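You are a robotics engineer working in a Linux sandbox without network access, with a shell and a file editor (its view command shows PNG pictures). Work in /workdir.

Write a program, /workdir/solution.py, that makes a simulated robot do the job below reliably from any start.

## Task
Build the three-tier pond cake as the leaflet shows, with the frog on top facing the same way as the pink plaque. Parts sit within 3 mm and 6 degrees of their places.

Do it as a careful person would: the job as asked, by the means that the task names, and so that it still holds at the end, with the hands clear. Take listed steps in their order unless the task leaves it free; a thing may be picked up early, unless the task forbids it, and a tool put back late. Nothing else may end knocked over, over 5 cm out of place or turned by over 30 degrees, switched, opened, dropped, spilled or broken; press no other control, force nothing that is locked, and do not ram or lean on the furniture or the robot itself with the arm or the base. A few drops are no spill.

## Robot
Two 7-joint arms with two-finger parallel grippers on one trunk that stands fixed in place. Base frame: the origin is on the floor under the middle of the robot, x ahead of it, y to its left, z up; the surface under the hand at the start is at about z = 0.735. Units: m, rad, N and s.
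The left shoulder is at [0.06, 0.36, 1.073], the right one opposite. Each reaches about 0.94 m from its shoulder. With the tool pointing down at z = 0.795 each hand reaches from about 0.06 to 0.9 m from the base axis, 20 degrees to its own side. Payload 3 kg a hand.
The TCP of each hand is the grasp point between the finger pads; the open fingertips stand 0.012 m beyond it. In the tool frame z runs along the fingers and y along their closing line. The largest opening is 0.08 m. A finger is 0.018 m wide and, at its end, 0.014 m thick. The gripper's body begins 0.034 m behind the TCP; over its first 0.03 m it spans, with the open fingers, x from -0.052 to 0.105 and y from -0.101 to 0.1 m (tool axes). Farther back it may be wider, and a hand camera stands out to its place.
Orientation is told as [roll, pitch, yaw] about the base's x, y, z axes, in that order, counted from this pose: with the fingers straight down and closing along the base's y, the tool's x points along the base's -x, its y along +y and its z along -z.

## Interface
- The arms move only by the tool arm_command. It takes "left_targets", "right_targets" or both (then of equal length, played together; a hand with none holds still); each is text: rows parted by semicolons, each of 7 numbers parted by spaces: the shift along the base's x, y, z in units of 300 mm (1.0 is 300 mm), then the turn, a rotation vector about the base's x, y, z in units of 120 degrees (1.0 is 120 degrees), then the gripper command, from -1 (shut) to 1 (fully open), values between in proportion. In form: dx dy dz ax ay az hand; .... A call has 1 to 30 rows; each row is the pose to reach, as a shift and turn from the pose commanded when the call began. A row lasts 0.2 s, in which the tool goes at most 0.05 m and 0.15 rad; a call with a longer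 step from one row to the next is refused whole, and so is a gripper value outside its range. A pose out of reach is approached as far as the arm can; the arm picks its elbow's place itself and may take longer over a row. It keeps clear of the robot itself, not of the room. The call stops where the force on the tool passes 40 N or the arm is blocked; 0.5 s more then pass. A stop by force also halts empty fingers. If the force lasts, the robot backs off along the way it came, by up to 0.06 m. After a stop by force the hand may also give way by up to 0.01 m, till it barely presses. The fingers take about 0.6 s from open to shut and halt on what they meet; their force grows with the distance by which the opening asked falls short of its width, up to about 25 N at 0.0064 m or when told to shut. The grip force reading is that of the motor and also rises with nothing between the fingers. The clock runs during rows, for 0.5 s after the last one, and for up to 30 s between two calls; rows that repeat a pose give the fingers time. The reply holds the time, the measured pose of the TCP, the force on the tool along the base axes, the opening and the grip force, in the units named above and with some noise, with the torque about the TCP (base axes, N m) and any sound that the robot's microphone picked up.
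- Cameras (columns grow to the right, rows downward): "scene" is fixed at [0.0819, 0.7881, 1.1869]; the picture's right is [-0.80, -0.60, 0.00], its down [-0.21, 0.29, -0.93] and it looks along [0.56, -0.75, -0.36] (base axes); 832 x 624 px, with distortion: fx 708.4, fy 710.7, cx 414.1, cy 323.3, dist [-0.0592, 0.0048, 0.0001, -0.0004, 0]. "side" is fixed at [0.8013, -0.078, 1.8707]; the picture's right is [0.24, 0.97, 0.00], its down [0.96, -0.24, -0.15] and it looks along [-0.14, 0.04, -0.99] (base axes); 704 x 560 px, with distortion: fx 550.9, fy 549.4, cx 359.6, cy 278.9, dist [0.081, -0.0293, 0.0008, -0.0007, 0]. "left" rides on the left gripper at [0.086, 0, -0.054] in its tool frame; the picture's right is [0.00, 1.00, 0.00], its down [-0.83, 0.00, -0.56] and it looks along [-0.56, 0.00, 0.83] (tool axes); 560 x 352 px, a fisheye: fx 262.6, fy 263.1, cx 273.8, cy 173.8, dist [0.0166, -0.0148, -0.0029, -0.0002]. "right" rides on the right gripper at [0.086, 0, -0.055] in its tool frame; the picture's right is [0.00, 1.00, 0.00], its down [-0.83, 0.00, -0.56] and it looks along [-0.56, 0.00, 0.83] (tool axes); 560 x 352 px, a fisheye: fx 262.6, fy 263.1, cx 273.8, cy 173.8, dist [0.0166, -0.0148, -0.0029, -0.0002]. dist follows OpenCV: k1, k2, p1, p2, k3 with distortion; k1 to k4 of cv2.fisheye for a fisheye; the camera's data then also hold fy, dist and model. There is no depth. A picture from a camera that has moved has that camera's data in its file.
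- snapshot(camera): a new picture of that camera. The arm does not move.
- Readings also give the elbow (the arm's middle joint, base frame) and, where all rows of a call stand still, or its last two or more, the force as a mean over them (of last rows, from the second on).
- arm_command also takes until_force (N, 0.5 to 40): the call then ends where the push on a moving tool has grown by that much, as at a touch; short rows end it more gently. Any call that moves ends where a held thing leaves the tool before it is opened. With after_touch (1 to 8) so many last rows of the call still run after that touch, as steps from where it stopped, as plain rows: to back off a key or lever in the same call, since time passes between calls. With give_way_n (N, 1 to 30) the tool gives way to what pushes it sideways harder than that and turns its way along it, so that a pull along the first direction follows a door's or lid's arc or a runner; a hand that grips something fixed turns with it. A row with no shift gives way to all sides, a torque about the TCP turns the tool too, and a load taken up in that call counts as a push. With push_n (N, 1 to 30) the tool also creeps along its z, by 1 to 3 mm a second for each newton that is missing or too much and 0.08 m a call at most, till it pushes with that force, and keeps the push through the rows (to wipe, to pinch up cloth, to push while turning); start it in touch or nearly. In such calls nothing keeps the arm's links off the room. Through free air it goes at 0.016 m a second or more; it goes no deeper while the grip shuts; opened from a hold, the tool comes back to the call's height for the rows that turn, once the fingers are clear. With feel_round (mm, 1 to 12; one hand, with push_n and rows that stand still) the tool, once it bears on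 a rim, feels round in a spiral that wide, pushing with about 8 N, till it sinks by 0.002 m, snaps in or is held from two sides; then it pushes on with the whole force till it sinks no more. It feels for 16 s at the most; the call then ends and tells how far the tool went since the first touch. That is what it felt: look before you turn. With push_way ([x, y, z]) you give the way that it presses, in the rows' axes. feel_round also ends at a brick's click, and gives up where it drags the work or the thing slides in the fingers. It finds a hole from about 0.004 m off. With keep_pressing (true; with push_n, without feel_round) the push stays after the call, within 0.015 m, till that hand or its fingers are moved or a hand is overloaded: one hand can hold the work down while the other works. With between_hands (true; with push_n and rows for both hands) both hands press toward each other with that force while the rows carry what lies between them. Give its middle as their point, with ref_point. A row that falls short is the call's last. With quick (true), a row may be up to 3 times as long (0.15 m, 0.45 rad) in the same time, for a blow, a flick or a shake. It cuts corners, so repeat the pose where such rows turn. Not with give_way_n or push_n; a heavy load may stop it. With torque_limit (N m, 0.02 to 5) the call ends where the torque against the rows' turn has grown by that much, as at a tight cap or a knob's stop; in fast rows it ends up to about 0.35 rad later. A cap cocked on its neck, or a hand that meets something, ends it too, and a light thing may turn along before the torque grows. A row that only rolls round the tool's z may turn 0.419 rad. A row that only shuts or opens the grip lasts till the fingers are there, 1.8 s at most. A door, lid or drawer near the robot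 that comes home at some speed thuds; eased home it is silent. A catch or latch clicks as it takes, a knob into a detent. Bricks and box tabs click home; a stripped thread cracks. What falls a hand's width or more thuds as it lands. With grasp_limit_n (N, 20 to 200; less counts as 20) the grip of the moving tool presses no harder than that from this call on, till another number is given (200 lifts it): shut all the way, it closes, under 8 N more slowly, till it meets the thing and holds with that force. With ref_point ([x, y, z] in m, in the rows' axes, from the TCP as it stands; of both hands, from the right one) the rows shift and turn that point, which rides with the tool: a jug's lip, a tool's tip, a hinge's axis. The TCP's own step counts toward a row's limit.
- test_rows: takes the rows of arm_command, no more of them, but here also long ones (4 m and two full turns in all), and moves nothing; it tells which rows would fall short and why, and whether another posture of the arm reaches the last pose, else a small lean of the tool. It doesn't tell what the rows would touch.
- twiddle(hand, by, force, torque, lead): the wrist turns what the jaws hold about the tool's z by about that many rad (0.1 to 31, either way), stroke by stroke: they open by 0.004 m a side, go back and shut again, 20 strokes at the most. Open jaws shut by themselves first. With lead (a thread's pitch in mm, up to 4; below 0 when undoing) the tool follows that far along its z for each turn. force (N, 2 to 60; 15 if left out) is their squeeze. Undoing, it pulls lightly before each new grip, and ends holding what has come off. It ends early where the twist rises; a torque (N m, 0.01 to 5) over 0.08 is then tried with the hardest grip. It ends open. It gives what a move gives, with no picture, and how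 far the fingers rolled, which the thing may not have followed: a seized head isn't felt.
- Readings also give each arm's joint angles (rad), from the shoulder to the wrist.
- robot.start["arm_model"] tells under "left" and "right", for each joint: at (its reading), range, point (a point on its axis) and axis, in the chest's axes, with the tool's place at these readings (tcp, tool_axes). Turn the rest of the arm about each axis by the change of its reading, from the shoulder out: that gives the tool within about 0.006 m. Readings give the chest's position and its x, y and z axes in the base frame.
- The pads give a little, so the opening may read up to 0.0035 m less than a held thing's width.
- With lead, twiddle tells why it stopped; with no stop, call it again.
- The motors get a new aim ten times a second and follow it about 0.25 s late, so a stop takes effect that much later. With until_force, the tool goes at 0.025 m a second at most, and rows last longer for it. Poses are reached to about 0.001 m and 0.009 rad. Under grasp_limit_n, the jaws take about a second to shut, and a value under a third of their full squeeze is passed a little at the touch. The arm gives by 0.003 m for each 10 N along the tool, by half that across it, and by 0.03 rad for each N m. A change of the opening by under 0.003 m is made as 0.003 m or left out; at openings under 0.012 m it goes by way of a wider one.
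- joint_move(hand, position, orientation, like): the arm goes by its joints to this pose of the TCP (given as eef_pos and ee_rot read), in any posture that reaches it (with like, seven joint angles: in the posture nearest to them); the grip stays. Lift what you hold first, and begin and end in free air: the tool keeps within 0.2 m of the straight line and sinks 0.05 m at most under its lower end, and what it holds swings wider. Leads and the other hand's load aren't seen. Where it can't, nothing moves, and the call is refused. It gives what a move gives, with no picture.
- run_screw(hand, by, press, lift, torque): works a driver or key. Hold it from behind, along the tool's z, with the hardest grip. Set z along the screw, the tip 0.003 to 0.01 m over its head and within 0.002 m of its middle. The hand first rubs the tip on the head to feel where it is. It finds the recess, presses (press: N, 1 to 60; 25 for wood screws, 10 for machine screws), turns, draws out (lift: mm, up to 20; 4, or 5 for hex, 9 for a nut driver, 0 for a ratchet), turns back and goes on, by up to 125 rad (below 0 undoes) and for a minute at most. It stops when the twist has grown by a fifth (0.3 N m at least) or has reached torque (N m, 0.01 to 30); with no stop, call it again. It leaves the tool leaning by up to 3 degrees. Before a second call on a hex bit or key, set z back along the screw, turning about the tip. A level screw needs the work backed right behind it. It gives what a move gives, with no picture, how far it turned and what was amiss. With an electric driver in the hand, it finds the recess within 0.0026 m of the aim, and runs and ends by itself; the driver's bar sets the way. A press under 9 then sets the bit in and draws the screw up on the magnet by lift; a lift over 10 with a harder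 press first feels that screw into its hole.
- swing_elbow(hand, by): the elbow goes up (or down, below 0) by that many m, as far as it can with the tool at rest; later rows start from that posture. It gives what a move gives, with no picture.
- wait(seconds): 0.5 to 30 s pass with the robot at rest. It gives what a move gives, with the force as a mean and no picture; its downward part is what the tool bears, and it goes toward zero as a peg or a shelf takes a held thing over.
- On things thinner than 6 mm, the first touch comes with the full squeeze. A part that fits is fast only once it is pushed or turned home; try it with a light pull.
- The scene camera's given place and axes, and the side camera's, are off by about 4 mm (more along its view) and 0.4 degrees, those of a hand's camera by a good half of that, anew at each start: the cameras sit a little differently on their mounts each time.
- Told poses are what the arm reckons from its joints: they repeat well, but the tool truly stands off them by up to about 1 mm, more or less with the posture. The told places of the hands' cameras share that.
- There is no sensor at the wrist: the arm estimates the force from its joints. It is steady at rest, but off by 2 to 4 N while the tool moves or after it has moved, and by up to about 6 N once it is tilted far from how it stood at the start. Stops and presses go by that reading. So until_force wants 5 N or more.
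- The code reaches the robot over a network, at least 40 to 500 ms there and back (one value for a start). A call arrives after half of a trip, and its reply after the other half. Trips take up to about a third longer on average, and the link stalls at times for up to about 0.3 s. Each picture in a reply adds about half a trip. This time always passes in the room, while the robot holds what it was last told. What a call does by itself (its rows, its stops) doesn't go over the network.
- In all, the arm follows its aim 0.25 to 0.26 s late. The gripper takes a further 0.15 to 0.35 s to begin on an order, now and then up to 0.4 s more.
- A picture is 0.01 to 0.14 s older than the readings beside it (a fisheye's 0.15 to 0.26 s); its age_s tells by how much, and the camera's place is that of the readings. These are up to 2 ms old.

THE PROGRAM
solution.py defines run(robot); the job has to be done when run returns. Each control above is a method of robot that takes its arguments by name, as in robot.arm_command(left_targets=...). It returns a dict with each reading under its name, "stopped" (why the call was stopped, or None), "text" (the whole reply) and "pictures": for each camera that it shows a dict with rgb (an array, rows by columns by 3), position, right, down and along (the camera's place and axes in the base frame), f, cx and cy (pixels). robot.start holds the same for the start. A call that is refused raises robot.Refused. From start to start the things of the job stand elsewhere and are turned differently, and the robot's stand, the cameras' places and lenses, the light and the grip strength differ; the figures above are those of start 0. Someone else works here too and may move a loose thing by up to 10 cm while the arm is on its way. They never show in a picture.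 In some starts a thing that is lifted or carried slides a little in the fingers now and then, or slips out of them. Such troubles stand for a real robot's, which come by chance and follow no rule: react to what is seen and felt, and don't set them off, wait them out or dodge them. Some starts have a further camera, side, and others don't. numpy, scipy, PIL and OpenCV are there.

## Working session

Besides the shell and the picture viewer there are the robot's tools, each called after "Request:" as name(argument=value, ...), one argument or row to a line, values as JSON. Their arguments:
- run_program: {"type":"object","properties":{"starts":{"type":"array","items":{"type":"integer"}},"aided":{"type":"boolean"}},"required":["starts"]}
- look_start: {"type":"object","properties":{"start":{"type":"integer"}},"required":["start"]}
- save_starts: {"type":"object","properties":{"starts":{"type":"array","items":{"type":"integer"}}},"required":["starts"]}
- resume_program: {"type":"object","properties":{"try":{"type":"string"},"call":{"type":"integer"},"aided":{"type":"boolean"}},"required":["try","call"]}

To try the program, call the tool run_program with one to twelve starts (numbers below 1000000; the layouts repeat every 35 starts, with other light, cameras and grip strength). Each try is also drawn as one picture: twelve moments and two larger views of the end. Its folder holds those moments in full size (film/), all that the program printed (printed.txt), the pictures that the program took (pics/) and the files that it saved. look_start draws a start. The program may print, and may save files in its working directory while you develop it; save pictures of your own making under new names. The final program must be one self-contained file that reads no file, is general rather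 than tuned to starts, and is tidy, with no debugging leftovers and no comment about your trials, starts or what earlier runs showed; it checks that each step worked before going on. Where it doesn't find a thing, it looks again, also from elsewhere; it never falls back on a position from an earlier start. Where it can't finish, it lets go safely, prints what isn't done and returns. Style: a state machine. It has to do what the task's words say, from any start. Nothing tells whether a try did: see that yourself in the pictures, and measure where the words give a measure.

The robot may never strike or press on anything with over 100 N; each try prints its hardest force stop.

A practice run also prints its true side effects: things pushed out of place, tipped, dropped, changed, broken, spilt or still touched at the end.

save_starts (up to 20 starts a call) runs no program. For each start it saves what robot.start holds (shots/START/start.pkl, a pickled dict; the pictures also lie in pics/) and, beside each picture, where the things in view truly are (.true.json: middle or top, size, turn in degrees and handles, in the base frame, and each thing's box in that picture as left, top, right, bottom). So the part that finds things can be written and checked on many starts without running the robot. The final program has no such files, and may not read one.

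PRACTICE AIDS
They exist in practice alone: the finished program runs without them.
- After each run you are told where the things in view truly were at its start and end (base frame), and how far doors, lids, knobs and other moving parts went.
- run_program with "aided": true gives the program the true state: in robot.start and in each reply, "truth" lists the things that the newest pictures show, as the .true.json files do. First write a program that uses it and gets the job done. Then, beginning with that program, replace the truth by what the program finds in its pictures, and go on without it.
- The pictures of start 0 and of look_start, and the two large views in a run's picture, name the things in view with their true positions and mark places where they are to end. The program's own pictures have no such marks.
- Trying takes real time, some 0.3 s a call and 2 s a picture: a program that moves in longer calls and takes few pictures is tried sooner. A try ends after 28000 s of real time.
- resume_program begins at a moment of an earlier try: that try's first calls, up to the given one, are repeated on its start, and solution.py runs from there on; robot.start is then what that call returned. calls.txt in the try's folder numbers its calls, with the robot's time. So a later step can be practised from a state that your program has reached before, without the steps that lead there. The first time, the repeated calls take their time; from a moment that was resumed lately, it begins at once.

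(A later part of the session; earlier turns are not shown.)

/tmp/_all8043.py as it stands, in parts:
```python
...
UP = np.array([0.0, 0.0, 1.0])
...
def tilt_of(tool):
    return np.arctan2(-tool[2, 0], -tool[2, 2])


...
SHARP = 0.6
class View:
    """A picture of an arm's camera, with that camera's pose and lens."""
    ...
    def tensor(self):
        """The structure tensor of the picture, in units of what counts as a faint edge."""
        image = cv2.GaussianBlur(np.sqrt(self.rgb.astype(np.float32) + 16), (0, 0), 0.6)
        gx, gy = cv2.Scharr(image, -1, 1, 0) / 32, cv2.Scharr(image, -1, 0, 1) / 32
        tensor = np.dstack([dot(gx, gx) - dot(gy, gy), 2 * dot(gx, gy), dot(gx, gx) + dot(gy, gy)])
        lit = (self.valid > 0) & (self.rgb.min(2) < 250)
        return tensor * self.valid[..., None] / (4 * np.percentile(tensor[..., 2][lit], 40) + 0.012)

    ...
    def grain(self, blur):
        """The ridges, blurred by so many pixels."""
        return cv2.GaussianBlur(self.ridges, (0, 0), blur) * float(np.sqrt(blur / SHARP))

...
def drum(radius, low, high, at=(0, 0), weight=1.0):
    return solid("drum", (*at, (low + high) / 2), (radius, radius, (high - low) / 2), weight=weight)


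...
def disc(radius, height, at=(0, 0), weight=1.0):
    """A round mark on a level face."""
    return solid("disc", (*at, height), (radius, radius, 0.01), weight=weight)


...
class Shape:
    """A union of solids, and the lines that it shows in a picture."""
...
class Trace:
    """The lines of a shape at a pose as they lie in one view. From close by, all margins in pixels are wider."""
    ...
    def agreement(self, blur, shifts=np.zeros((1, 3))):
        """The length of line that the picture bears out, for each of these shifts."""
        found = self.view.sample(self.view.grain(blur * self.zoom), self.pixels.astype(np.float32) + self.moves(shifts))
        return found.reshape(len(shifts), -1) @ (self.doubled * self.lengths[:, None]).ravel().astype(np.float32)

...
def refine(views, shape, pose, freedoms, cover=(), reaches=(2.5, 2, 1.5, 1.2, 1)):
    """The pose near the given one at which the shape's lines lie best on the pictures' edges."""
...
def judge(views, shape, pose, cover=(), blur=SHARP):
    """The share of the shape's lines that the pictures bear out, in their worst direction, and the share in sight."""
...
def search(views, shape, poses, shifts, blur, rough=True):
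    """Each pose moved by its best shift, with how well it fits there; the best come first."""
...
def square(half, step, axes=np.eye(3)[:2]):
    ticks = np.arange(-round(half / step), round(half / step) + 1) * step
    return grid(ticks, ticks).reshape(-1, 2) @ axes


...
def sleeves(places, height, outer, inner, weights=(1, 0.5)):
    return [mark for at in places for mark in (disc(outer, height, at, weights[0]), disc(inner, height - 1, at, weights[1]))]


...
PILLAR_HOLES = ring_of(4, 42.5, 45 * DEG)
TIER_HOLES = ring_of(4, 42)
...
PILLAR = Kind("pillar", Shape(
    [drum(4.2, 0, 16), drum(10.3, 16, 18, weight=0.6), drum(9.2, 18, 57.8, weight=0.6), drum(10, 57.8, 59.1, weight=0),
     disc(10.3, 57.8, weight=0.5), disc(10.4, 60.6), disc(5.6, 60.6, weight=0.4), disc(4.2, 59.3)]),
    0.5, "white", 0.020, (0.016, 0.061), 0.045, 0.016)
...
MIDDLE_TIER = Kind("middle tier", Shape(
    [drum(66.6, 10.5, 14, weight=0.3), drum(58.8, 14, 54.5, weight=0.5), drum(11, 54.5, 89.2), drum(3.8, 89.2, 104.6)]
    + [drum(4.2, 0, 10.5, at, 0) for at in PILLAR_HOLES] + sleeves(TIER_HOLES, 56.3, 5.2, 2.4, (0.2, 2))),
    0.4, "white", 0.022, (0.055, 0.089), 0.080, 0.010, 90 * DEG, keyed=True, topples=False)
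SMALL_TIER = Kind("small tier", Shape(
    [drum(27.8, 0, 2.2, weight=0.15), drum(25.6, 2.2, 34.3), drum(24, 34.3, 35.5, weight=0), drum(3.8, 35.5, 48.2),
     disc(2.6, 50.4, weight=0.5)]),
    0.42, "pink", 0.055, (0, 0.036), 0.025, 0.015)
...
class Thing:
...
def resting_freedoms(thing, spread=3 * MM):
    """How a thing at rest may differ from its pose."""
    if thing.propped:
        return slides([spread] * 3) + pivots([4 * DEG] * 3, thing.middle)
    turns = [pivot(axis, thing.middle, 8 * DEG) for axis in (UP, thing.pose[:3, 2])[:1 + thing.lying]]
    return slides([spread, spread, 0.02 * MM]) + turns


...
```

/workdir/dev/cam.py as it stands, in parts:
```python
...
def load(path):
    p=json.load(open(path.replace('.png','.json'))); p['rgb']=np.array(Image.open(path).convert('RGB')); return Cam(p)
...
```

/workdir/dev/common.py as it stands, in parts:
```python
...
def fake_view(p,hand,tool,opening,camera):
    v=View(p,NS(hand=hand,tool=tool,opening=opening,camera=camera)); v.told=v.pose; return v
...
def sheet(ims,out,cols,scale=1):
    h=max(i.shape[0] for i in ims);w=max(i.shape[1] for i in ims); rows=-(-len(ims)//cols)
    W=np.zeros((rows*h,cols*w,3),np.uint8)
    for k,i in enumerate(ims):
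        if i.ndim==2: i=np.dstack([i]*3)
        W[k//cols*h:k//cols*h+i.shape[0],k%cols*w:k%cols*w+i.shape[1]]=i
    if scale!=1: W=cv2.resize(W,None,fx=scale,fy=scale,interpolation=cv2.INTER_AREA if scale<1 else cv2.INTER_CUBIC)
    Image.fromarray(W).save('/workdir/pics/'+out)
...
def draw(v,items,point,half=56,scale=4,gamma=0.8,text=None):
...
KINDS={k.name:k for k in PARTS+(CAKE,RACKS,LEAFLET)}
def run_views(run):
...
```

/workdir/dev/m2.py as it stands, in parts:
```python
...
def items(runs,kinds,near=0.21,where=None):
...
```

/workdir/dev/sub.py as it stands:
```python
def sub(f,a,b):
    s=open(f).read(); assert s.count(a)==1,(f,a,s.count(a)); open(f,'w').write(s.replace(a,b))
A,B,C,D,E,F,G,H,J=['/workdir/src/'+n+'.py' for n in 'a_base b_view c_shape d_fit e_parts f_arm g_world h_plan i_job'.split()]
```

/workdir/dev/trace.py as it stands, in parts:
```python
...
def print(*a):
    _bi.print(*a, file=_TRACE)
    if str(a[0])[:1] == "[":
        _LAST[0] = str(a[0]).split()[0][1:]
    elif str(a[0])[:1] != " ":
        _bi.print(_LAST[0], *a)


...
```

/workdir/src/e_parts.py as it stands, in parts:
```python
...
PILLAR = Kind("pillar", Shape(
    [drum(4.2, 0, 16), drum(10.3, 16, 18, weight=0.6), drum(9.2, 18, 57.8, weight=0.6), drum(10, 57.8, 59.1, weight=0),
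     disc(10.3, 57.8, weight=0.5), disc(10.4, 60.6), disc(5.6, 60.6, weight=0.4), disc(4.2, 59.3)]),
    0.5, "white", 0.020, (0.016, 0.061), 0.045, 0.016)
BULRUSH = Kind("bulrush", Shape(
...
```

View /workdir/pics/tmp.png

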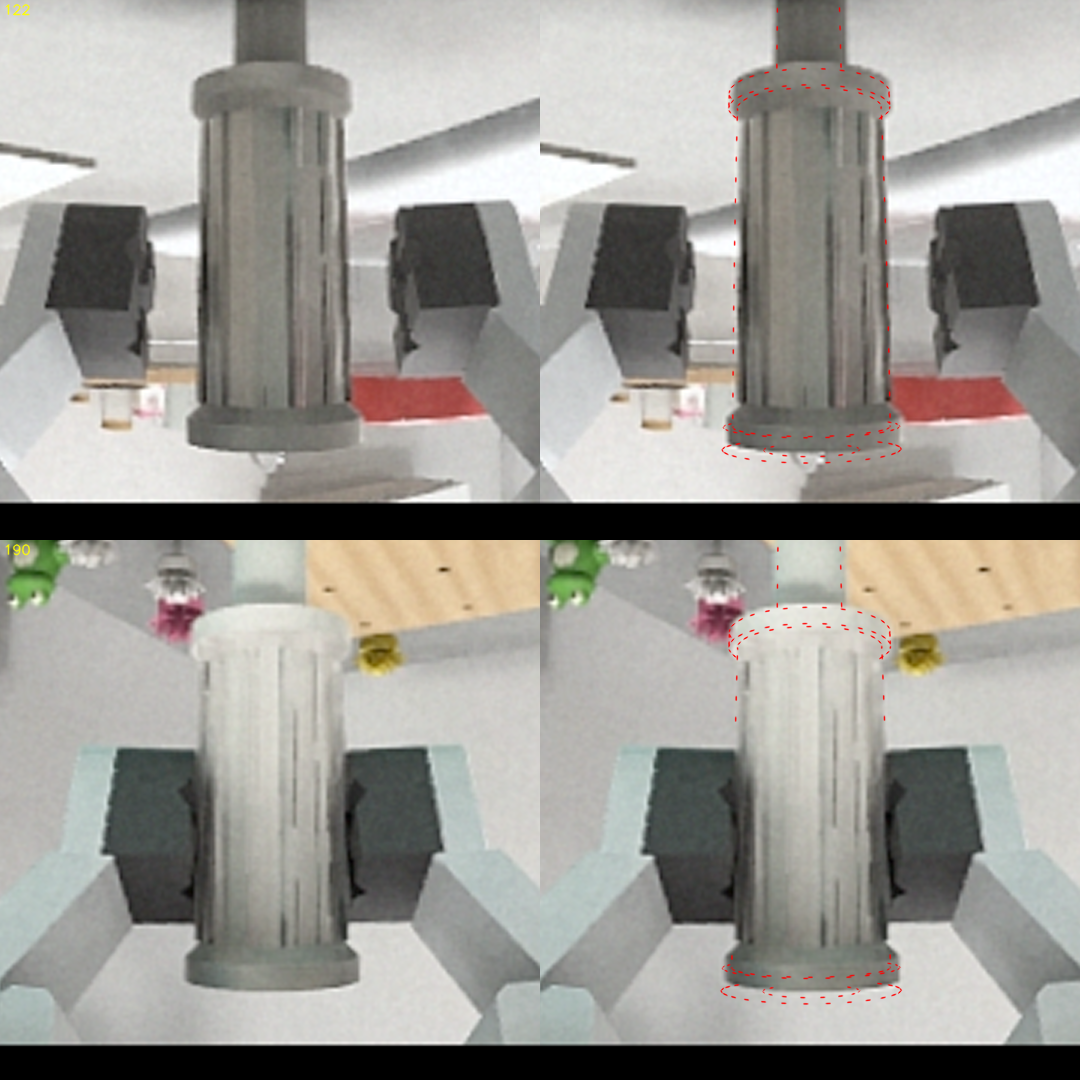

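```bash
cd /workdir; export OPENBLAS_NUM_THREADS=1; cat > dev/t_pil.py <<'EOF'
from common import *
pairs=[]
for run in ['020_start30','020_start31','020_start32','020_start20','020_start21','020_start23','019_start9','019_start1','019_start4','019_start16']:
    V,L=run_views(run); last=None; n=0
    for c,v in V.items():
        if v.tag[1]=='pillar' and v.tag[0]=='approach': last=v
        if v.tag[1]=='pillar' and v.tag[0]=='grasp' and last and v.part.upright:
            t=abs(np.degrees(tilt_of(v.tool)))
            if n<1 or t>15 and n<3:
                for w in (last,v): w.T=w.tensor; w.G=w.grain(SHARP*2)
                pairs.append(([last,v],v.part.pose,round(np.degrees(tilt_of(v.tool))))); n+=1
    del V,L
print([p[2] for p in pairs])
def shape(p):
    return Shape([drum(p['peg'],0,16),drum(p['fr'],p['f0'],p['f1'],weight=0.6),drum(p['body'],p['f1'],p['c0'],weight=0.6),drum(p['cr'],p['c0'],p['c1']),disc(p['s'],p['c1']+0.1,weight=0.4),disc(p['h'],p['c1']+0.1)])
P=dict(peg=4.2,fr=10.3,f0=16,f1=18,body=9.2,c0=57.5,c1=60,cr=10.3,s=5.6,h=4.2)
def score(sh,show=False):
    tot=[];out=[]
    for views,pose,t in pairs:
        po=refine(views,sh,pose,resting_freedoms(Thing(PILLAR,pose)),reaches=(2,1.2,1))
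        tr=[Trace(v,sh,po) for v in views]; tot.append(np.mean([x.agreement(SHARP)[0]/x.lengths.sum() for x in tr]))
        if show:
            one=[refine([v],sh,po,resting_freedoms(Thing(PILLAR,pose))) for v in views]
            out.append(f"{t}: "+' '.join(f"{judge([v],sh,o).quality:.2f}/{np.linalg.norm((o-po)[:3,3])*1000:.1f}" for v,o in zip(views,one)))
    if show: print(' | '.join(out))
    return np.mean(tot)
import functools
View.tensor=property(functools.lru_cache(80)(View.tensor.fget.__wrapped__)); View.grain=functools.lru_cache(200)(View.grain.__wrapped__)
print('old',score(PILLAR.shape,True))
best=score(shape(P))
for step in (0.5,0.25):
    for k in P:
        for d in (step,-step):
            while (s:=score(shape({**P,k:P[k]+d})))>best: best=s; P[k]+=d
    print(P,best,flush=True)
score(shape(P),True)
EOF
time python dev/t_pil.py
```

```text
[-36, 29, 29, -12, 0, -24, -12, 0, -24, -24, -12, -12, 22, -24, 0]
-36: 1.14/0.0 1.13/0.0 | 29: 0.88/0.2 0.28/0.2 | 29: 0.96/0.2 0.29/0.7 | -12: 0.83/0.3 0.99/0.3 | 0: 0.93/0.2 0.93/0.6 | -24: 1.04/0.2 1.04/0.1 | -12: 0.97/0.1 1.03/0.1 | 0: 0.93/0.2 0.84/0.9 | -24: 0.84/0.4 0.77/0.4 | -24: 0.93/0.1 0.97/0.1 | -12: 0.85/0.4 0.98/0.5 | -12: 1.08/0.3 1.04/0.3 | 22: 0.79/0.3 0.58/0.3 | -24: 0.83/0.3 0.82/0.2 | 0: 0.90/0.3 0.80/0.7
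old 0.9192367323362501
{'peg': 4.7, 'fr': 10.3, 'f0': 15.0, 'f1': 17.5, 'body': 9.2, 'c0': 57.0, 'c1': 60, 'cr': 10.3, 's': 5.6, 'h': 5.7} 0.9473552868225684
{'peg': 4.7, 'fr': 10.55, 'f0': 15.0, 'f1': 17.0, 'body': 9.2, 'c0': 56.75, 'c1': 59.75, 'cr': 10.3, 's': 5.85, 'h': 5.7} 0.961516354045928
-36: 1.14/0.0 1.06/0.0 | 29: 0.99/0.2 0.89/0.2 | 29: 1.03/0.0 0.80/0.2 | -12: 0.73/0.3 1.01/0.1 | 0: 0.87/0.1 1.07/0.0 | -24: 1.00/0.2 0.98/0.2 | -12: 0.83/0.0 1.06/0.1 | 0: 0.86/0.2 0.90/0.3 | -24: 0.80/0.5 0.79/0.3 | -24: 0.87/0.1 0.95/0.1 | -12: 0.79/0.3 1.08/0.2 | -12: 1.00/0.2 1.08/0.1 | 22: 0.83/0.3 0.84/0.2 | -24: 0.79/0.2 0.84/0.1 | 0: 0.79/0.2 0.86/0.2
real	0m20.466s
user	0m20.180s
sys	0m0.235s
```

```bash
cd /workdir; export OPENBLAS_NUM_THREADS=1; grep -n "drum(4.2, 0, 16)" -A3 src/e_parts.py; PYTHONPATH=dev python - <<'EOF'
from sub import *
sub(E,'''    [drum(4.2, 0, 16), drum(10.3, 16, 18, weight=0.6), drum(9.2, 18, 57.8, weight=0.6), drum(10, 57.8, 59.1, weight=0),
     disc(10.3, 57.8, weight=0.5), disc(10.4, 60.6), disc(5.6, 60.6, weight=0.4), disc(4.2, 59.3)]),
    0.5, "white", 0.020, (0.016, 0.061), 0.045, 0.016)''','''    [drum(4.7, 0, 15), drum(10.5, 15, 17.2, weight=0.6), drum(9.2, 17.2, 56.8, weight=0.6), drum(10.3, 56.8, 59.8),
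     disc(5.8, 59.9)]),
    0.5, "white", 0.020, (0.016, 0.06), 0.045, 0.016)''')
EOF
cat > dev/t_gr.py <<'EOF'
import re,glob,sys,numpy as np,collections
G=collections.defaultdict(list);H=collections.defaultdict(list)
for f in sorted(glob.glob('/workdir/runs/0*/trace.txt')):
    if int(f.split('/')[-2][:3])<int(sys.argv[1]): continue
    st=None;first=False
    for l in open(f):
        m=re.match(r'\[(\d+) .*?\] (\w+) (.*)',l)
        if m:
            st=m[2]; call=m[1]
            if st=='approach': 
                k=re.match(r'(.*?) (left|right) .*ax \[(.*?)\].*tilt (-?\d+)',m[3]); kind=k[1]+('' if abs(float(k[3].split(',')[2]))>.9 else ' lying'); tilt=int(k[4]); first=True
            continue
        m=re.search(r'(confirm|find_in_hand).* q (\S+) shown \S+ d \[(.*?)\].* lean (\S+)',l)
        if m:
            d=np.linalg.norm(eval(m[3])); band='low' if tilt>15 else 'mid' if tilt>-20 else 'high'
            if st=='grasp': G[kind,band].append((float(m[2]),d,float(m[4])))
            if st=='align' and first and m[1]!='confirm': H[kind,band].append((float(m[2]),d,float(m[4]))); first=False
for n,D in(('grasp',G),('hand',H)):
    for k in sorted(D):
        a=np.array(D[k]); print(n,*k,len(a),'q %.2f/%.2f'%(a[:,0].min(),np.median(a[:,0])),'d %.1f/%.1f'%(np.median(a[:,1]),a[:,1].max()),'n>2.5:',(a[:,1]>2.5).sum(),'lean>4:',(a[:,2]>4).sum())
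EOF
python dev/t_gr.py 16
```

```text
70:    [drum(4.2, 0, 16), drum(10.3, 16, 18, weight=0.6), drum(9.2, 18, 57.8, weight=0.6), drum(10, 57.8, 59.1, weight=0),
71-     disc(10.3, 57.8, weight=0.5), disc(10.4, 60.6), disc(5.6, 60.6, weight=0.4), disc(4.2, 59.3)]),
72-    0.5, "white", 0.020, (0.016, 0.061), 0.045, 0.016)
73-BULRUSH = Kind("bulrush", Shape(
grasp bulrush high 9 q 0.99/1.22 d 0.3/0.5 n>2.5: 0 lean>4: 0
grasp bulrush low 3 q 0.28/0.53 d 0.5/0.6 n>2.5: 0 lean>4: 0
grasp bulrush mid 80 q 0.56/0.84 d 0.5/1.3 n>2.5: 0 lean>4: 0
grasp bulrush lying high 2 q 0.43/0.50 d 0.5/0.7 n>2.5: 0 lean>4: 0
grasp bulrush lying low 1 q 1.00/1.00 d 1.8/1.8 n>2.5: 0 lean>4: 0
grasp bulrush lying mid 4 q 0.59/0.75 d 0.9/1.5 n>2.5: 0 lean>4: 0
grasp frog high 6 q 0.51/0.67 d 0.5/0.6 n>2.5: 0 lean>4: 0
grasp frog mid 18 q 0.59/0.77 d 0.4/1.5 n>2.5: 0 lean>4: 0
grasp lily pad high 5 q 0.92/0.98 d 0.2/0.4 n>2.5: 0 lean>4: 0
grasp lily pad mid 23 q 0.74/0.86 d 0.4/0.9 n>2.5: 0 lean>4: 0
grasp middle tier high 2 q 0.90/0.93 d 0.4/0.5 n>2.5: 0 lean>4: 0
grasp middle tier low 5 q 0.44/0.54 d 2.8/4.1 n>2.5: 4 lean>4: 0
grasp middle tier mid 22 q 0.58/0.77 d 0.3/0.8 n>2.5: 0 lean>4: 0
grasp pillar high 11 q 0.77/0.97 d 0.3/0.8 n>2.5: 0 lean>4: 0
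grasp pillar low 9 q 0.30/0.58 d 2.3/8.0 n>2.5: 4 lean>4: 0
grasp pillar mid 112 q 0.35/0.91 d 0.8/2.3 n>2.5: 0 lean>4: 0
grasp pillar lying high 10 q 0.58/0.61 d 0.3/3.0 n>2.5: 2 lean>4: 0
grasp pillar lying low 1 q 0.55/0.55 d 1.4/1.4 n>2.5: 0 lean>4: 0
grasp pillar lying mid 6 q 0.10/0.68 d 1.0/2.5 n>2.5: 1 lean>4: 0
grasp pink lily high 26 q 0.64/0.81 d 0.3/0.5 n>2.5: 0 lean>4: 0
grasp pink lily low 5 q 0.49/0.61 d 1.8/2.2 n>2.5: 0 lean>4: 0
grasp pink lily mid 59 q 0.50/0.69 d 0.6/2.4 n>2.5: 0 lean>4: 0
grasp pink lily lying high 8 q 0.55/0.82 d 0.5/1.1 n>2.5: 0 lean>4: 0
grasp pink lily lying low 3 q 0.40/0.51 d 3.1/3.1 n>2.5: 2 lean>4: 0
grasp pink lily lying mid 3 q 0.60/0.76 d 0.5/0.9 n>2.5: 0 lean>4: 0
grasp small tier high 8 q 0.43/0.80 d 0.2/0.3 n>2.5: 0 lean>4: 0
grasp small tier low 2 q 0.58/0.68 d 3.7/3.9 n>2.5: 2 lean>4: 0
grasp small tier mid 17 q 0.31/0.50 d 0.7/3.5 n>2.5: 7 lean>4: 0
grasp white lily high 25 q 0.48/0.67 d 0.3/0.7 n>2.5: 0 lean>4: 0
grasp white lily low 1 q 0.56/0.56 d 5.2/5.2 n>2.5: 1 lean>4: 0
grasp white lily mid 72 q 0.38/0.63 d 0.8/2.3 n>2.5: 0 lean>4: 0
grasp white lily lying high 12 q 0.65/0.80 d 0.3/0.8 n>2.5: 0 lean>4: 0
grasp white lily lying low 2 q 0.43/0.50 d 3.0/3.5 n>2.5: 1 lean>4: 0
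grasp white lily lying mid 4 q 0.52/0.62 d 1.6/2.3 n>2.5: 0 lean>4: 0
grasp yellow lily high 17 q 0.59/0.79 d 0.4/0.7 n>2.5: 0 lean>4: 0
grasp yellow lily mid 41 q 0.57/0.72 d 0.5/1.8 n>2.5: 0 lean>4: 0
grasp yellow lily lying high 2 q 0.81/0.86 d 0.4/0.5 n>2.5: 0 lean>4: 0
grasp yellow lily lying low 2 q 0.54/0.59 d 1.8/2.1 n>2.5: 0 lean>4: 0
grasp yellow lily lying mid 1 q 0.77/0.77 d 0.6/0.6 n>2.5: 0 lean>4: 0
hand bulrush high 9 q 0.84/0.90 d 0.2/0.4 n>2.5: 0 lean>4: 0
hand bulrush low 2 q 0.59/0.62 d 0.5/0.9 n>2.5: 0 lean>4: 0
hand bulrush mid 76 q 0.61/0.86 d 0.5/16.6 n>2.5: 2 lean>4: 0
hand bulrush lying high 2 q 0.60/0.62 d 0.2/0.3 n>2.5: 0 lean>4: 0
hand bulrush lying low 1 q 1.44/1.44 d 1.2/1.2 n>2.5: 0 lean>4: 1
hand frog high 5 q 0.63/0.70 d 0.6/0.6 n>2.5: 0 lean>4: 0
hand frog mid 18 q 0.51/0.73 d 0.5/5.1 n>2.5: 2 lean>4: 0
hand lily pad high 3 q 0.77/0.83 d 0.1/0.2 n>2.5: 0 lean>4: 0
hand lily pad mid 21 q 0.52/0.68 d 0.3/0.6 n>2.5: 0 lean>4: 0
hand middle tier high 2 q 0.83/0.91 d 0.5/0.5 n>2.5: 0 lean>4: 0
hand middle tier low 4 q 0.49/0.50 d 0.5/0.6 n>2.5: 0 lean>4: 0
hand middle tier mid 20 q 0.67/0.81 d 0.4/0.7 n>2.5: 0 lean>4: 0
hand pillar high 9 q 0.85/0.96 d 0.3/1.9 n>2.5: 0 lean>4: 0
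hand pillar low 5 q 0.38/0.44 d 1.0/7.3 n>2.5: 2 lean>4: 2
hand pillar mid 107 q 0.55/0.88 d 0.6/8.1 n>2.5: 1 lean>4: 1
hand pillar lying high 11 q 0.38/0.73 d 0.5/7.4 n>2.5: 1 lean>4: 5
hand pillar lying low 1 q 1.47/1.47 d 4.2/4.2 n>2.5: 1 lean>4: 1
hand pink lily high 19 q 0.64/0.75 d 0.2/0.4 n>2.5: 0 lean>4: 0
hand pink lily low 3 q 0.54/0.60 d 0.5/1.0 n>2.5: 0 lean>4: 0
hand pink lily mid 56 q 0.40/0.68 d 0.5/6.9 n>2.5: 1 lean>4: 0
hand pink lily lying high 6 q 0.38/0.78 d 0.2/0.5 n>2.5: 0 lean>4: 0
hand pink lily lying low 3 q 0.65/0.72 d 0.4/2.2 n>2.5: 0 lean>4: 0
hand small tier high 8 q 0.72/0.81 d 0.2/0.4 n>2.5: 0 lean>4: 0
hand small tier low 2 q 0.70/0.75 d 1.7/2.0 n>2.5: 0 lean>4: 0
hand small tier mid 14 q 0.45/0.59 d 0.8/6.8 n>2.5: 3 lean>4: 0
hand white lily high 20 q 0.40/0.61 d 0.3/0.5 n>2.5: 0 lean>4: 0
hand white lily mid 68 q 0.32/0.61 d 0.5/4.9 n>2.5: 2 lean>4: 0
hand white lily lying high 10 q 0.33/0.65 d 0.4/0.5 n>2.5: 0 lean>4: 0
hand white lily lying low 1 q 0.37/0.37 d 0.4/0.4 n>2.5: 0 lean>4: 0
hand yellow lily high 15 q 0.62/0.72 d 0.3/0.8 n>2.5: 0 lean>4: 0
hand yellow lily mid 38 q 0.52/0.69 d 0.4/4.6 n>2.5: 1 lean>4: 0
hand yellow lily lying high 2 q 0.57/0.71 d 0.3/0.4 n>2.5: 0 lean>4: 0
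hand yellow lily lying low 1 q 0.76/0.76 d 1.9/1.9 n>2.5: 0 lean>4: 0
```

```bash
cd /workdir; export OPENBLAS_NUM_THREADS=1; cat > dev/t_tmp.py <<'EOF'
from common import *
import pickle
store={}
for run in sorted(r.split('/')[-1] for r in glob.glob('/workdir/runs/0*') if int(r.split('/')[-1][:3])>=18):
    try: V,L=run_views(run)
    except Exception as e: print(run,e); continue
    last=None; cur=None
    for c,v in V.items():
        if v.tag[0]=='approach': last=v
        if v.tag[0]=='grasp' and last and v.part is not None and last.tag[1]==v.tag[1]:
            cur=dict(run=run,call=c,kind=v.tag[1],pose=v.part.pose,tilt=round(np.degrees(tilt_of(v.tool))),views=[(w.picture,w.hand,w.tool,w.opening,np.linalg.inv(w.tool)@w.pose) for w in (last,v)],cover=[(t.kind.name,t.pose) for t in v.things if t is not v.part])
            if v.tag[1] in('small tier','middle tier','frog','lily pad') or cur['tilt']>10 or not v.part.upright: store.setdefault(v.tag[1],[]).append(cur)
pickle.dump(store,open('/tmp/pairs.pkl','wb')); print({k:[p['tilt'] for p in v] for k,v in store.items()})
EOF
python dev/t_tmp.py; cat > dev/t_tmp2.py <<'EOF'
from common import *
S=pickle.load(open('/tmp/pairs.pkl','rb'))
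ims=[]
for k,n in (('small tier',3),('middle tier',1)):
  for p in sorted(S[k],key=lambda p:-p['tilt'])[:n]:
    for w in p['views'][(k=='middle tier')*0 or 1 if n>1 and len(ims)>1 else 0:]:
        v=fake_view(*w); ims.append(draw(v,[(KINDS[k].shape,p['pose'])],Thing(KINDS[k],p['pose']).middle-UP*0.03*(n==1),100+50*(n==1)*0,2,text=f"{p['run']} {p['tilt']}"))
sheet(ims[:6],'tmp.png',3)
EOF
python dev/t_tmp2.py
```

```text
018_start1 [Errno 2] No such file or directory: '/workdir/runs/018_start1/log.pkl'
018_start10 [Errno 2] No such file or directory: '/workdir/runs/018_start10/log.pkl'
018_start4 [Errno 2] No such file or directory: '/workdir/runs/018_start4/log.pkl'
018_start9 [Errno 2] No such file or directory: '/workdir/runs/018_start9/log.pkl'
{'middle tier': [12, 22, 0, -24, 0, 29, 0, -12, 0, 0, 0, 0, 0, 12, 0, 0, 22, -24, 0, 0, 12], 'small tier': [0, -24, 12, 0, -24, 12, -24, -24, 12, -12, -12, -36, -24, 0, 22, 0, -12, -24, -12, 0, 0], 'lily pad': [-12, -12, -12, -12, 0, 0, -12, -12, 0, -12, -12, 0, -12, 0, -24, -12, 0, 0, -24, -36], 'frog': [0, -12, -24, -12, 0, -12, -24, -24, -12, -24, 0, -24, -12, -50, 0, 0, -12, -12], 'pillar': [12, -12, -24, 12, 29, 22, 29, 29, 29, 29, 29, -36], 'bulrush': [22, 12, 22, 12, 12, 12, 12, 0, 0, 21, -24, 12, -15, -6, -24], 'yellow lily': [12, 22, 22, -50, -50], 'white lily': [12, 12, -24, 12, -44, 29, -24, -24, -24, 12, -24, 0, -36, -24, -36, -50, -50, 12, 0, -50, -36, -6, 0, -24, 22, 29], 'pink lily': [-36, 12, 12, 12, 22, -50, -36, -24, 0, -24, -24, 0, -36, 29, -24, -50, 22, 0, 29, 22]}
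```

View /workdir/pics/tmp.png

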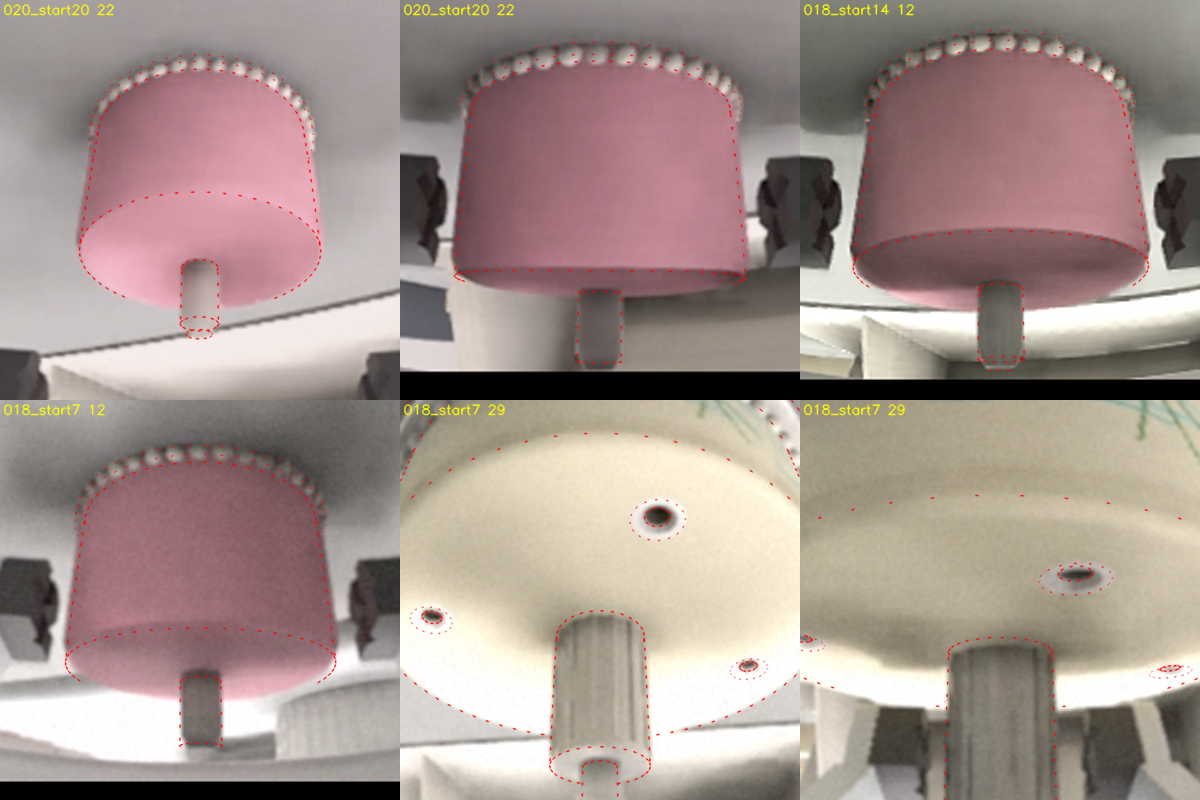

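```bash
cd /workdir; export OPENBLAS_NUM_THREADS=1; cat > dev/t_shape.py <<'EOF'
from common import *
import functools
View.tensor=property(functools.lru_cache(80)(View.tensor.fget.__wrapped__)); View.grain=functools.lru_cache(200)(View.grain.__wrapped__)
S=pickle.load(open('/tmp/pairs.pkl','rb'))
def load(kind,n,upright=True):
    ps=sorted([p for p in S[kind] if (p['pose'][2,2]>0.99)==upright],key=lambda p:-p['tilt']); idx=np.unique(np.round(np.linspace(0,1,n)**1.4*(len(ps)-1)).astype(int))
    return [([fake_view(*w) for w in ps[i]['views']],ps[i]['pose'],ps[i]['tilt']) for i in idx]
def score(K,pairs,sh,show=False):
    tot=[];out=[];bias=[]
    for views,pose,t in pairs:
        fr=resting_freedoms(Thing(K,pose)); po=refine(views,sh,pose,fr,reaches=(2.5,1.5,1))
        tr=[Trace(v,sh,po) for v in views]; tot.append(np.mean([x.agreement(SHARP)[0]/x.lengths.sum() for x in tr]))
        if show:
            one=[refine([v],sh,search([v],sh,[po],square(0.004,0.001),1.2)[0][1],fr) for v in views]
            out.append(f"{t}: "+' '.join(f"{judge([v],sh,o).quality:.2f}" for v,o in zip(views,one))+f" {np.linalg.norm((one[0]-one[1])[:3,3])*1000:.1f}")
    if show: print(' | '.join(out))
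    return np.mean(tot)
def tune(K,pairs,shape,P,steps=(0.5,0.25)):
    print('old',score(K,pairs,K.shape,True)); best=score(K,pairs,shape(P))
    for step in steps:
        for k in P:
            for d in (step,-step):
                while (s:=score(K,pairs,shape({**P,k:P[k]+d})))>best+1e-4: best=s; P[k]=round(P[k]+d,2)
    print(P,best); score(K,pairs,shape(P),True)
if __name__=='__main__':
  if 's' in sys.argv[1]:
    tune(SMALL_TIER,load('small tier',13),lambda p:Shape([drum(p['br'],0,p['bh'],weight=0.15),drum(p['r'],p['bh'],p['z1']),drum(p['r']-1.6,p['z1'],p['z2'],weight=0),disc(p['r2'],p['z2']+0.1,weight=0.6),drum(p['pr'],p['z2'],p['z3']),disc(2.6,p['z4'],weight=0.5)]),
      dict(br=28.5,bh=3.5,r=26.8,z1=33,z2=35.5,r2=25,pr=3.8,z3=48.2,z4=50.4),(0.6,0.4,0.2))
  if 'm' in sys.argv[1]:
    tune(MIDDLE_TIER,load('middle tier',13),lambda p:Shape([drum(p['br'],p['b0'],p['b1'],weight=0.3),drum(p['r'],p['b1'],p['z1'],weight=0.5),drum(p['r']-4,p['z1'],p['z2'],weight=0),drum(p['cr'],p['z2'],p['z3']),drum(3.8,p['z3'],p['z4'])]+[drum(4.2,0,10.5,at,0) for at in PILLAR_HOLES]+[m for at in TIER_HOLES for m in (disc(p['so'],p['sz'],at,0.2),disc(p['si'],p['sz2'],at,2))]),
      dict(br=66.6,b0=10.5,b1=14,r=58.8,z1=54,z2=55,cr=11,z3=89.2,z4=104.6,so=5.2,sz=56.3,si=2.4,sz2=55.3),(0.6,0.4,0.2))
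EOF
(python dev/t_shape.py s > /tmp/s.txt 2>&1 &) ; python dev/t_shape.py m; sleep 5; cat /tmp/s.txt
```

```text
29: 0.69 0.52 3.3 | 22: 0.55 0.58 3.1 | 22: 0.74 0.58 0.8 | 12: 0.82 0.59 0.4 | 12: 0.84 0.63 0.5 | 0: 0.86 0.74 0.3 | 0: 0.95 0.77 0.4 | 0: 0.89 0.78 0.1 | 0: 0.82 0.83 0.6 | 0: 0.85 0.81 0.1 | 0: 0.79 0.77 0.7 | -12: 0.96 0.86 0.3 | -24: 0.97 0.90 0.3
old 0.796408271406457
{'br': 66.0, 'b0': 13.7, 'b1': 13.6, 'r': 58.6, 'z1': 54.2, 'z2': 55.4, 'cr': 11, 'z3': 89.0, 'z4': 103.6, 'so': 5.2, 'sz': 55.9, 'si': 2.6, 'sz2': 55.3} 0.9820500424009005
29: 0.90 0.82 0.7 | 22: 0.77 0.87 0.8 | 22: 0.87 0.81 0.5 | 12: 0.90 0.95 0.1 | 12: 0.94 0.99 0.2 | 0: 0.97 0.95 0.3 | 0: 1.02 1.03 0.5 | 0: 0.98 1.02 0.2 | 0: 0.98 0.99 0.6 | 0: 0.95 1.00 0.0 | 0: 0.93 0.97 0.7 | -12: 1.01 0.98 0.3 | -24: 1.06 0.98 0.5
22: 0.60 0.78 3.3 | 12: 0.71 0.59 0.8 | 12: 0.81 0.42 3.4 | 12: 0.62 0.46 0.9 | 0: 0.65 0.35 3.1 | 0: 0.68 0.35 3.4 | 0: 0.77 0.41 3.2 | 0: 0.78 0.56 0.5 | -12: 0.67 0.63 0.3 | -12: 0.84 0.57 0.6 | -24: 0.95 0.81 0.2 | -24: 0.87 0.70 0.2 | -36: 0.92 0.85 0.2
old 0.6963343018813338
{'br': 26.3, 'bh': 3.3, 'r': 25.6, 'z1': 34.2, 'z2': 34.1, 'r2': 25.4, 'pr': 3.8, 'z3': 49.0, 'z4': 50.2} 0.792337300740622
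22: 0.69 0.73 1.5 | 12: 0.77 0.65 0.8 | 12: 0.87 0.45 2.8 | 12: 0.67 0.48 0.4 | 0: 0.68 0.55 0.5 | 0: 0.70 0.60 0.6 | 0: 0.80 0.70 0.5 | 0: 0.79 0.61 0.5 | -12: 0.67 0.74 0.3 | -12: 0.89 0.65 0.6 | -24: 1.02 0.84 0.2 | -24: 0.90 0.75 0.2 | -36: 0.96 0.92 0.1
```

```bash
cd /workdir; export OPENBLAS_NUM_THREADS=1; cat > dev/t_tmp.py <<'EOF'
from t_shape import *
if sys.argv[1]=='s':
  tune(SMALL_TIER,load('small tier',15),lambda p:Shape([drum(p['br'],0,p['bh'],weight=0.15),drum(p['r'],1,p['z1']),drum(p['r']+0.5,p['z1']-1,p['z1']+0.5,weight=0),drum(p['r2'],p['z1'],p['z2']),drum(p['pr'],p['zp'],p['z3']),disc(2.6,p['z4'],weight=0.5)]),
      dict(br=28.2,bh=3.3,r=26.8,z1=32,z2=34.4,r2=25.4,pr=3.8,zp=35,z3=49,z4=50.2),(0.6,0.4,0.2))
else:
  tune(MIDDLE_TIER,load('middle tier',13),lambda p:Shape([drum(65.6,10.5,13.4,weight=0),disc(p['br'],p['b1'],weight=0.5),drum(p['r'],p['b2'],p['z1'],weight=0.5),drum(p['cr'],p['z2'],p['z3']),drum(3.8,p['z3'],p['z4'])]+[drum(4.2,0,10.5,at,0) for at in PILLAR_HOLES]+sleeves(TIER_HOLES,p['sz'],p['so'],p['si'],(0.2,2))),
      dict(br=66,b1=13.6,b2=13.6,r=58.6,z1=54.2,z2=55.4,cr=11,z3=89,z4=103.6,so=5.2,sz=56.2,si=2.6),(0.4,0.2))
EOF
(python dev/t_tmp.py s > /tmp/s.txt 2>&1 &) ; python dev/t_tmp.py m | tail -2; sleep 8; tail -2 /tmp/s.txt
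```

```text
{'br': 65.8, 'b1': 13.6, 'b2': 20.0, 'r': 58.6, 'z1': 54.4, 'z2': 55.8, 'cr': 11, 'z3': 89, 'z4': 103.6, 'so': 5.2, 'sz': 56.0, 'si': 2.6} 0.9491640590936631
29: 0.94 0.75 0.7 | 22: 0.80 0.92 0.8 | 22: 0.86 0.82 0.5 | 12: 0.87 0.93 0.1 | 12: 0.91 0.99 0.3 | 0: 0.95 0.95 0.2 | 0: 0.98 1.02 0.5 | 0: 0.94 1.00 0.2 | 0: 0.95 0.96 0.6 | 0: 0.91 1.00 0.1 | 0: 0.91 0.96 0.7 | -12: 0.98 0.96 0.4 | -24: 1.05 0.97 0.5
    raise LinAlgError("Singular matrix")
numpy.linalg.LinAlgError: Singular matrix
```

```bash
cd /workdir; export OPENBLAS_NUM_THREADS=1; sed -i "s/drum(p\['r2'\],p\['z1'\],p\['z2'\])/drum(p['r2'],30,p['z2'])/; s/drum(p\['r'\],1,p\['z1'\])/drum(p['r'],1.03,p['z1'])/" dev/t_tmp.py; python dev/t_tmp.py s 2>&1 | tail -4
```

```text
22: 0.60 0.78 3.3 | 12: 0.71 0.59 0.8 | 12: 0.81 0.42 3.4 | 12: 0.62 0.46 0.9 | 0: 0.72 0.56 0.2 | 0: 0.68 0.35 3.4 | 0: 0.77 0.41 3.2 | 0: 0.78 0.56 0.5 | -12: 0.67 0.63 0.3 | -12: 0.71 0.65 0.9 | -24: 0.78 0.62 0.2 | -24: 0.76 0.84 0.2 | -24: 0.87 0.70 0.2 | -36: 0.92 0.85 0.2
old 0.7001870189419753
{'br': 28.2, 'bh': 2.5, 'r': 26.4, 'z1': 33.8, 'z2': 34.2, 'r2': 25.4, 'pr': 3.8, 'zp': 35.2, 'z3': 49, 'z4': 50.2} 0.9615204197043498
22: 0.82 0.90 1.0 | 12: 1.00 1.05 0.8 | 12: 1.12 0.60 2.5 | 12: 0.90 0.99 0.3 | 0: 1.00 1.02 0.2 | 0: 0.87 0.83 0.6 | 0: 0.94 0.90 0.5 | 0: 0.95 0.95 0.7 | -12: 0.72 0.92 0.4 | -12: 0.82 0.96 1.0 | -24: 0.84 0.84 0.2 | -24: 0.83 1.06 0.3 | -24: 1.02 0.89 0.3 | -36: 0.89 1.02 0.1
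```

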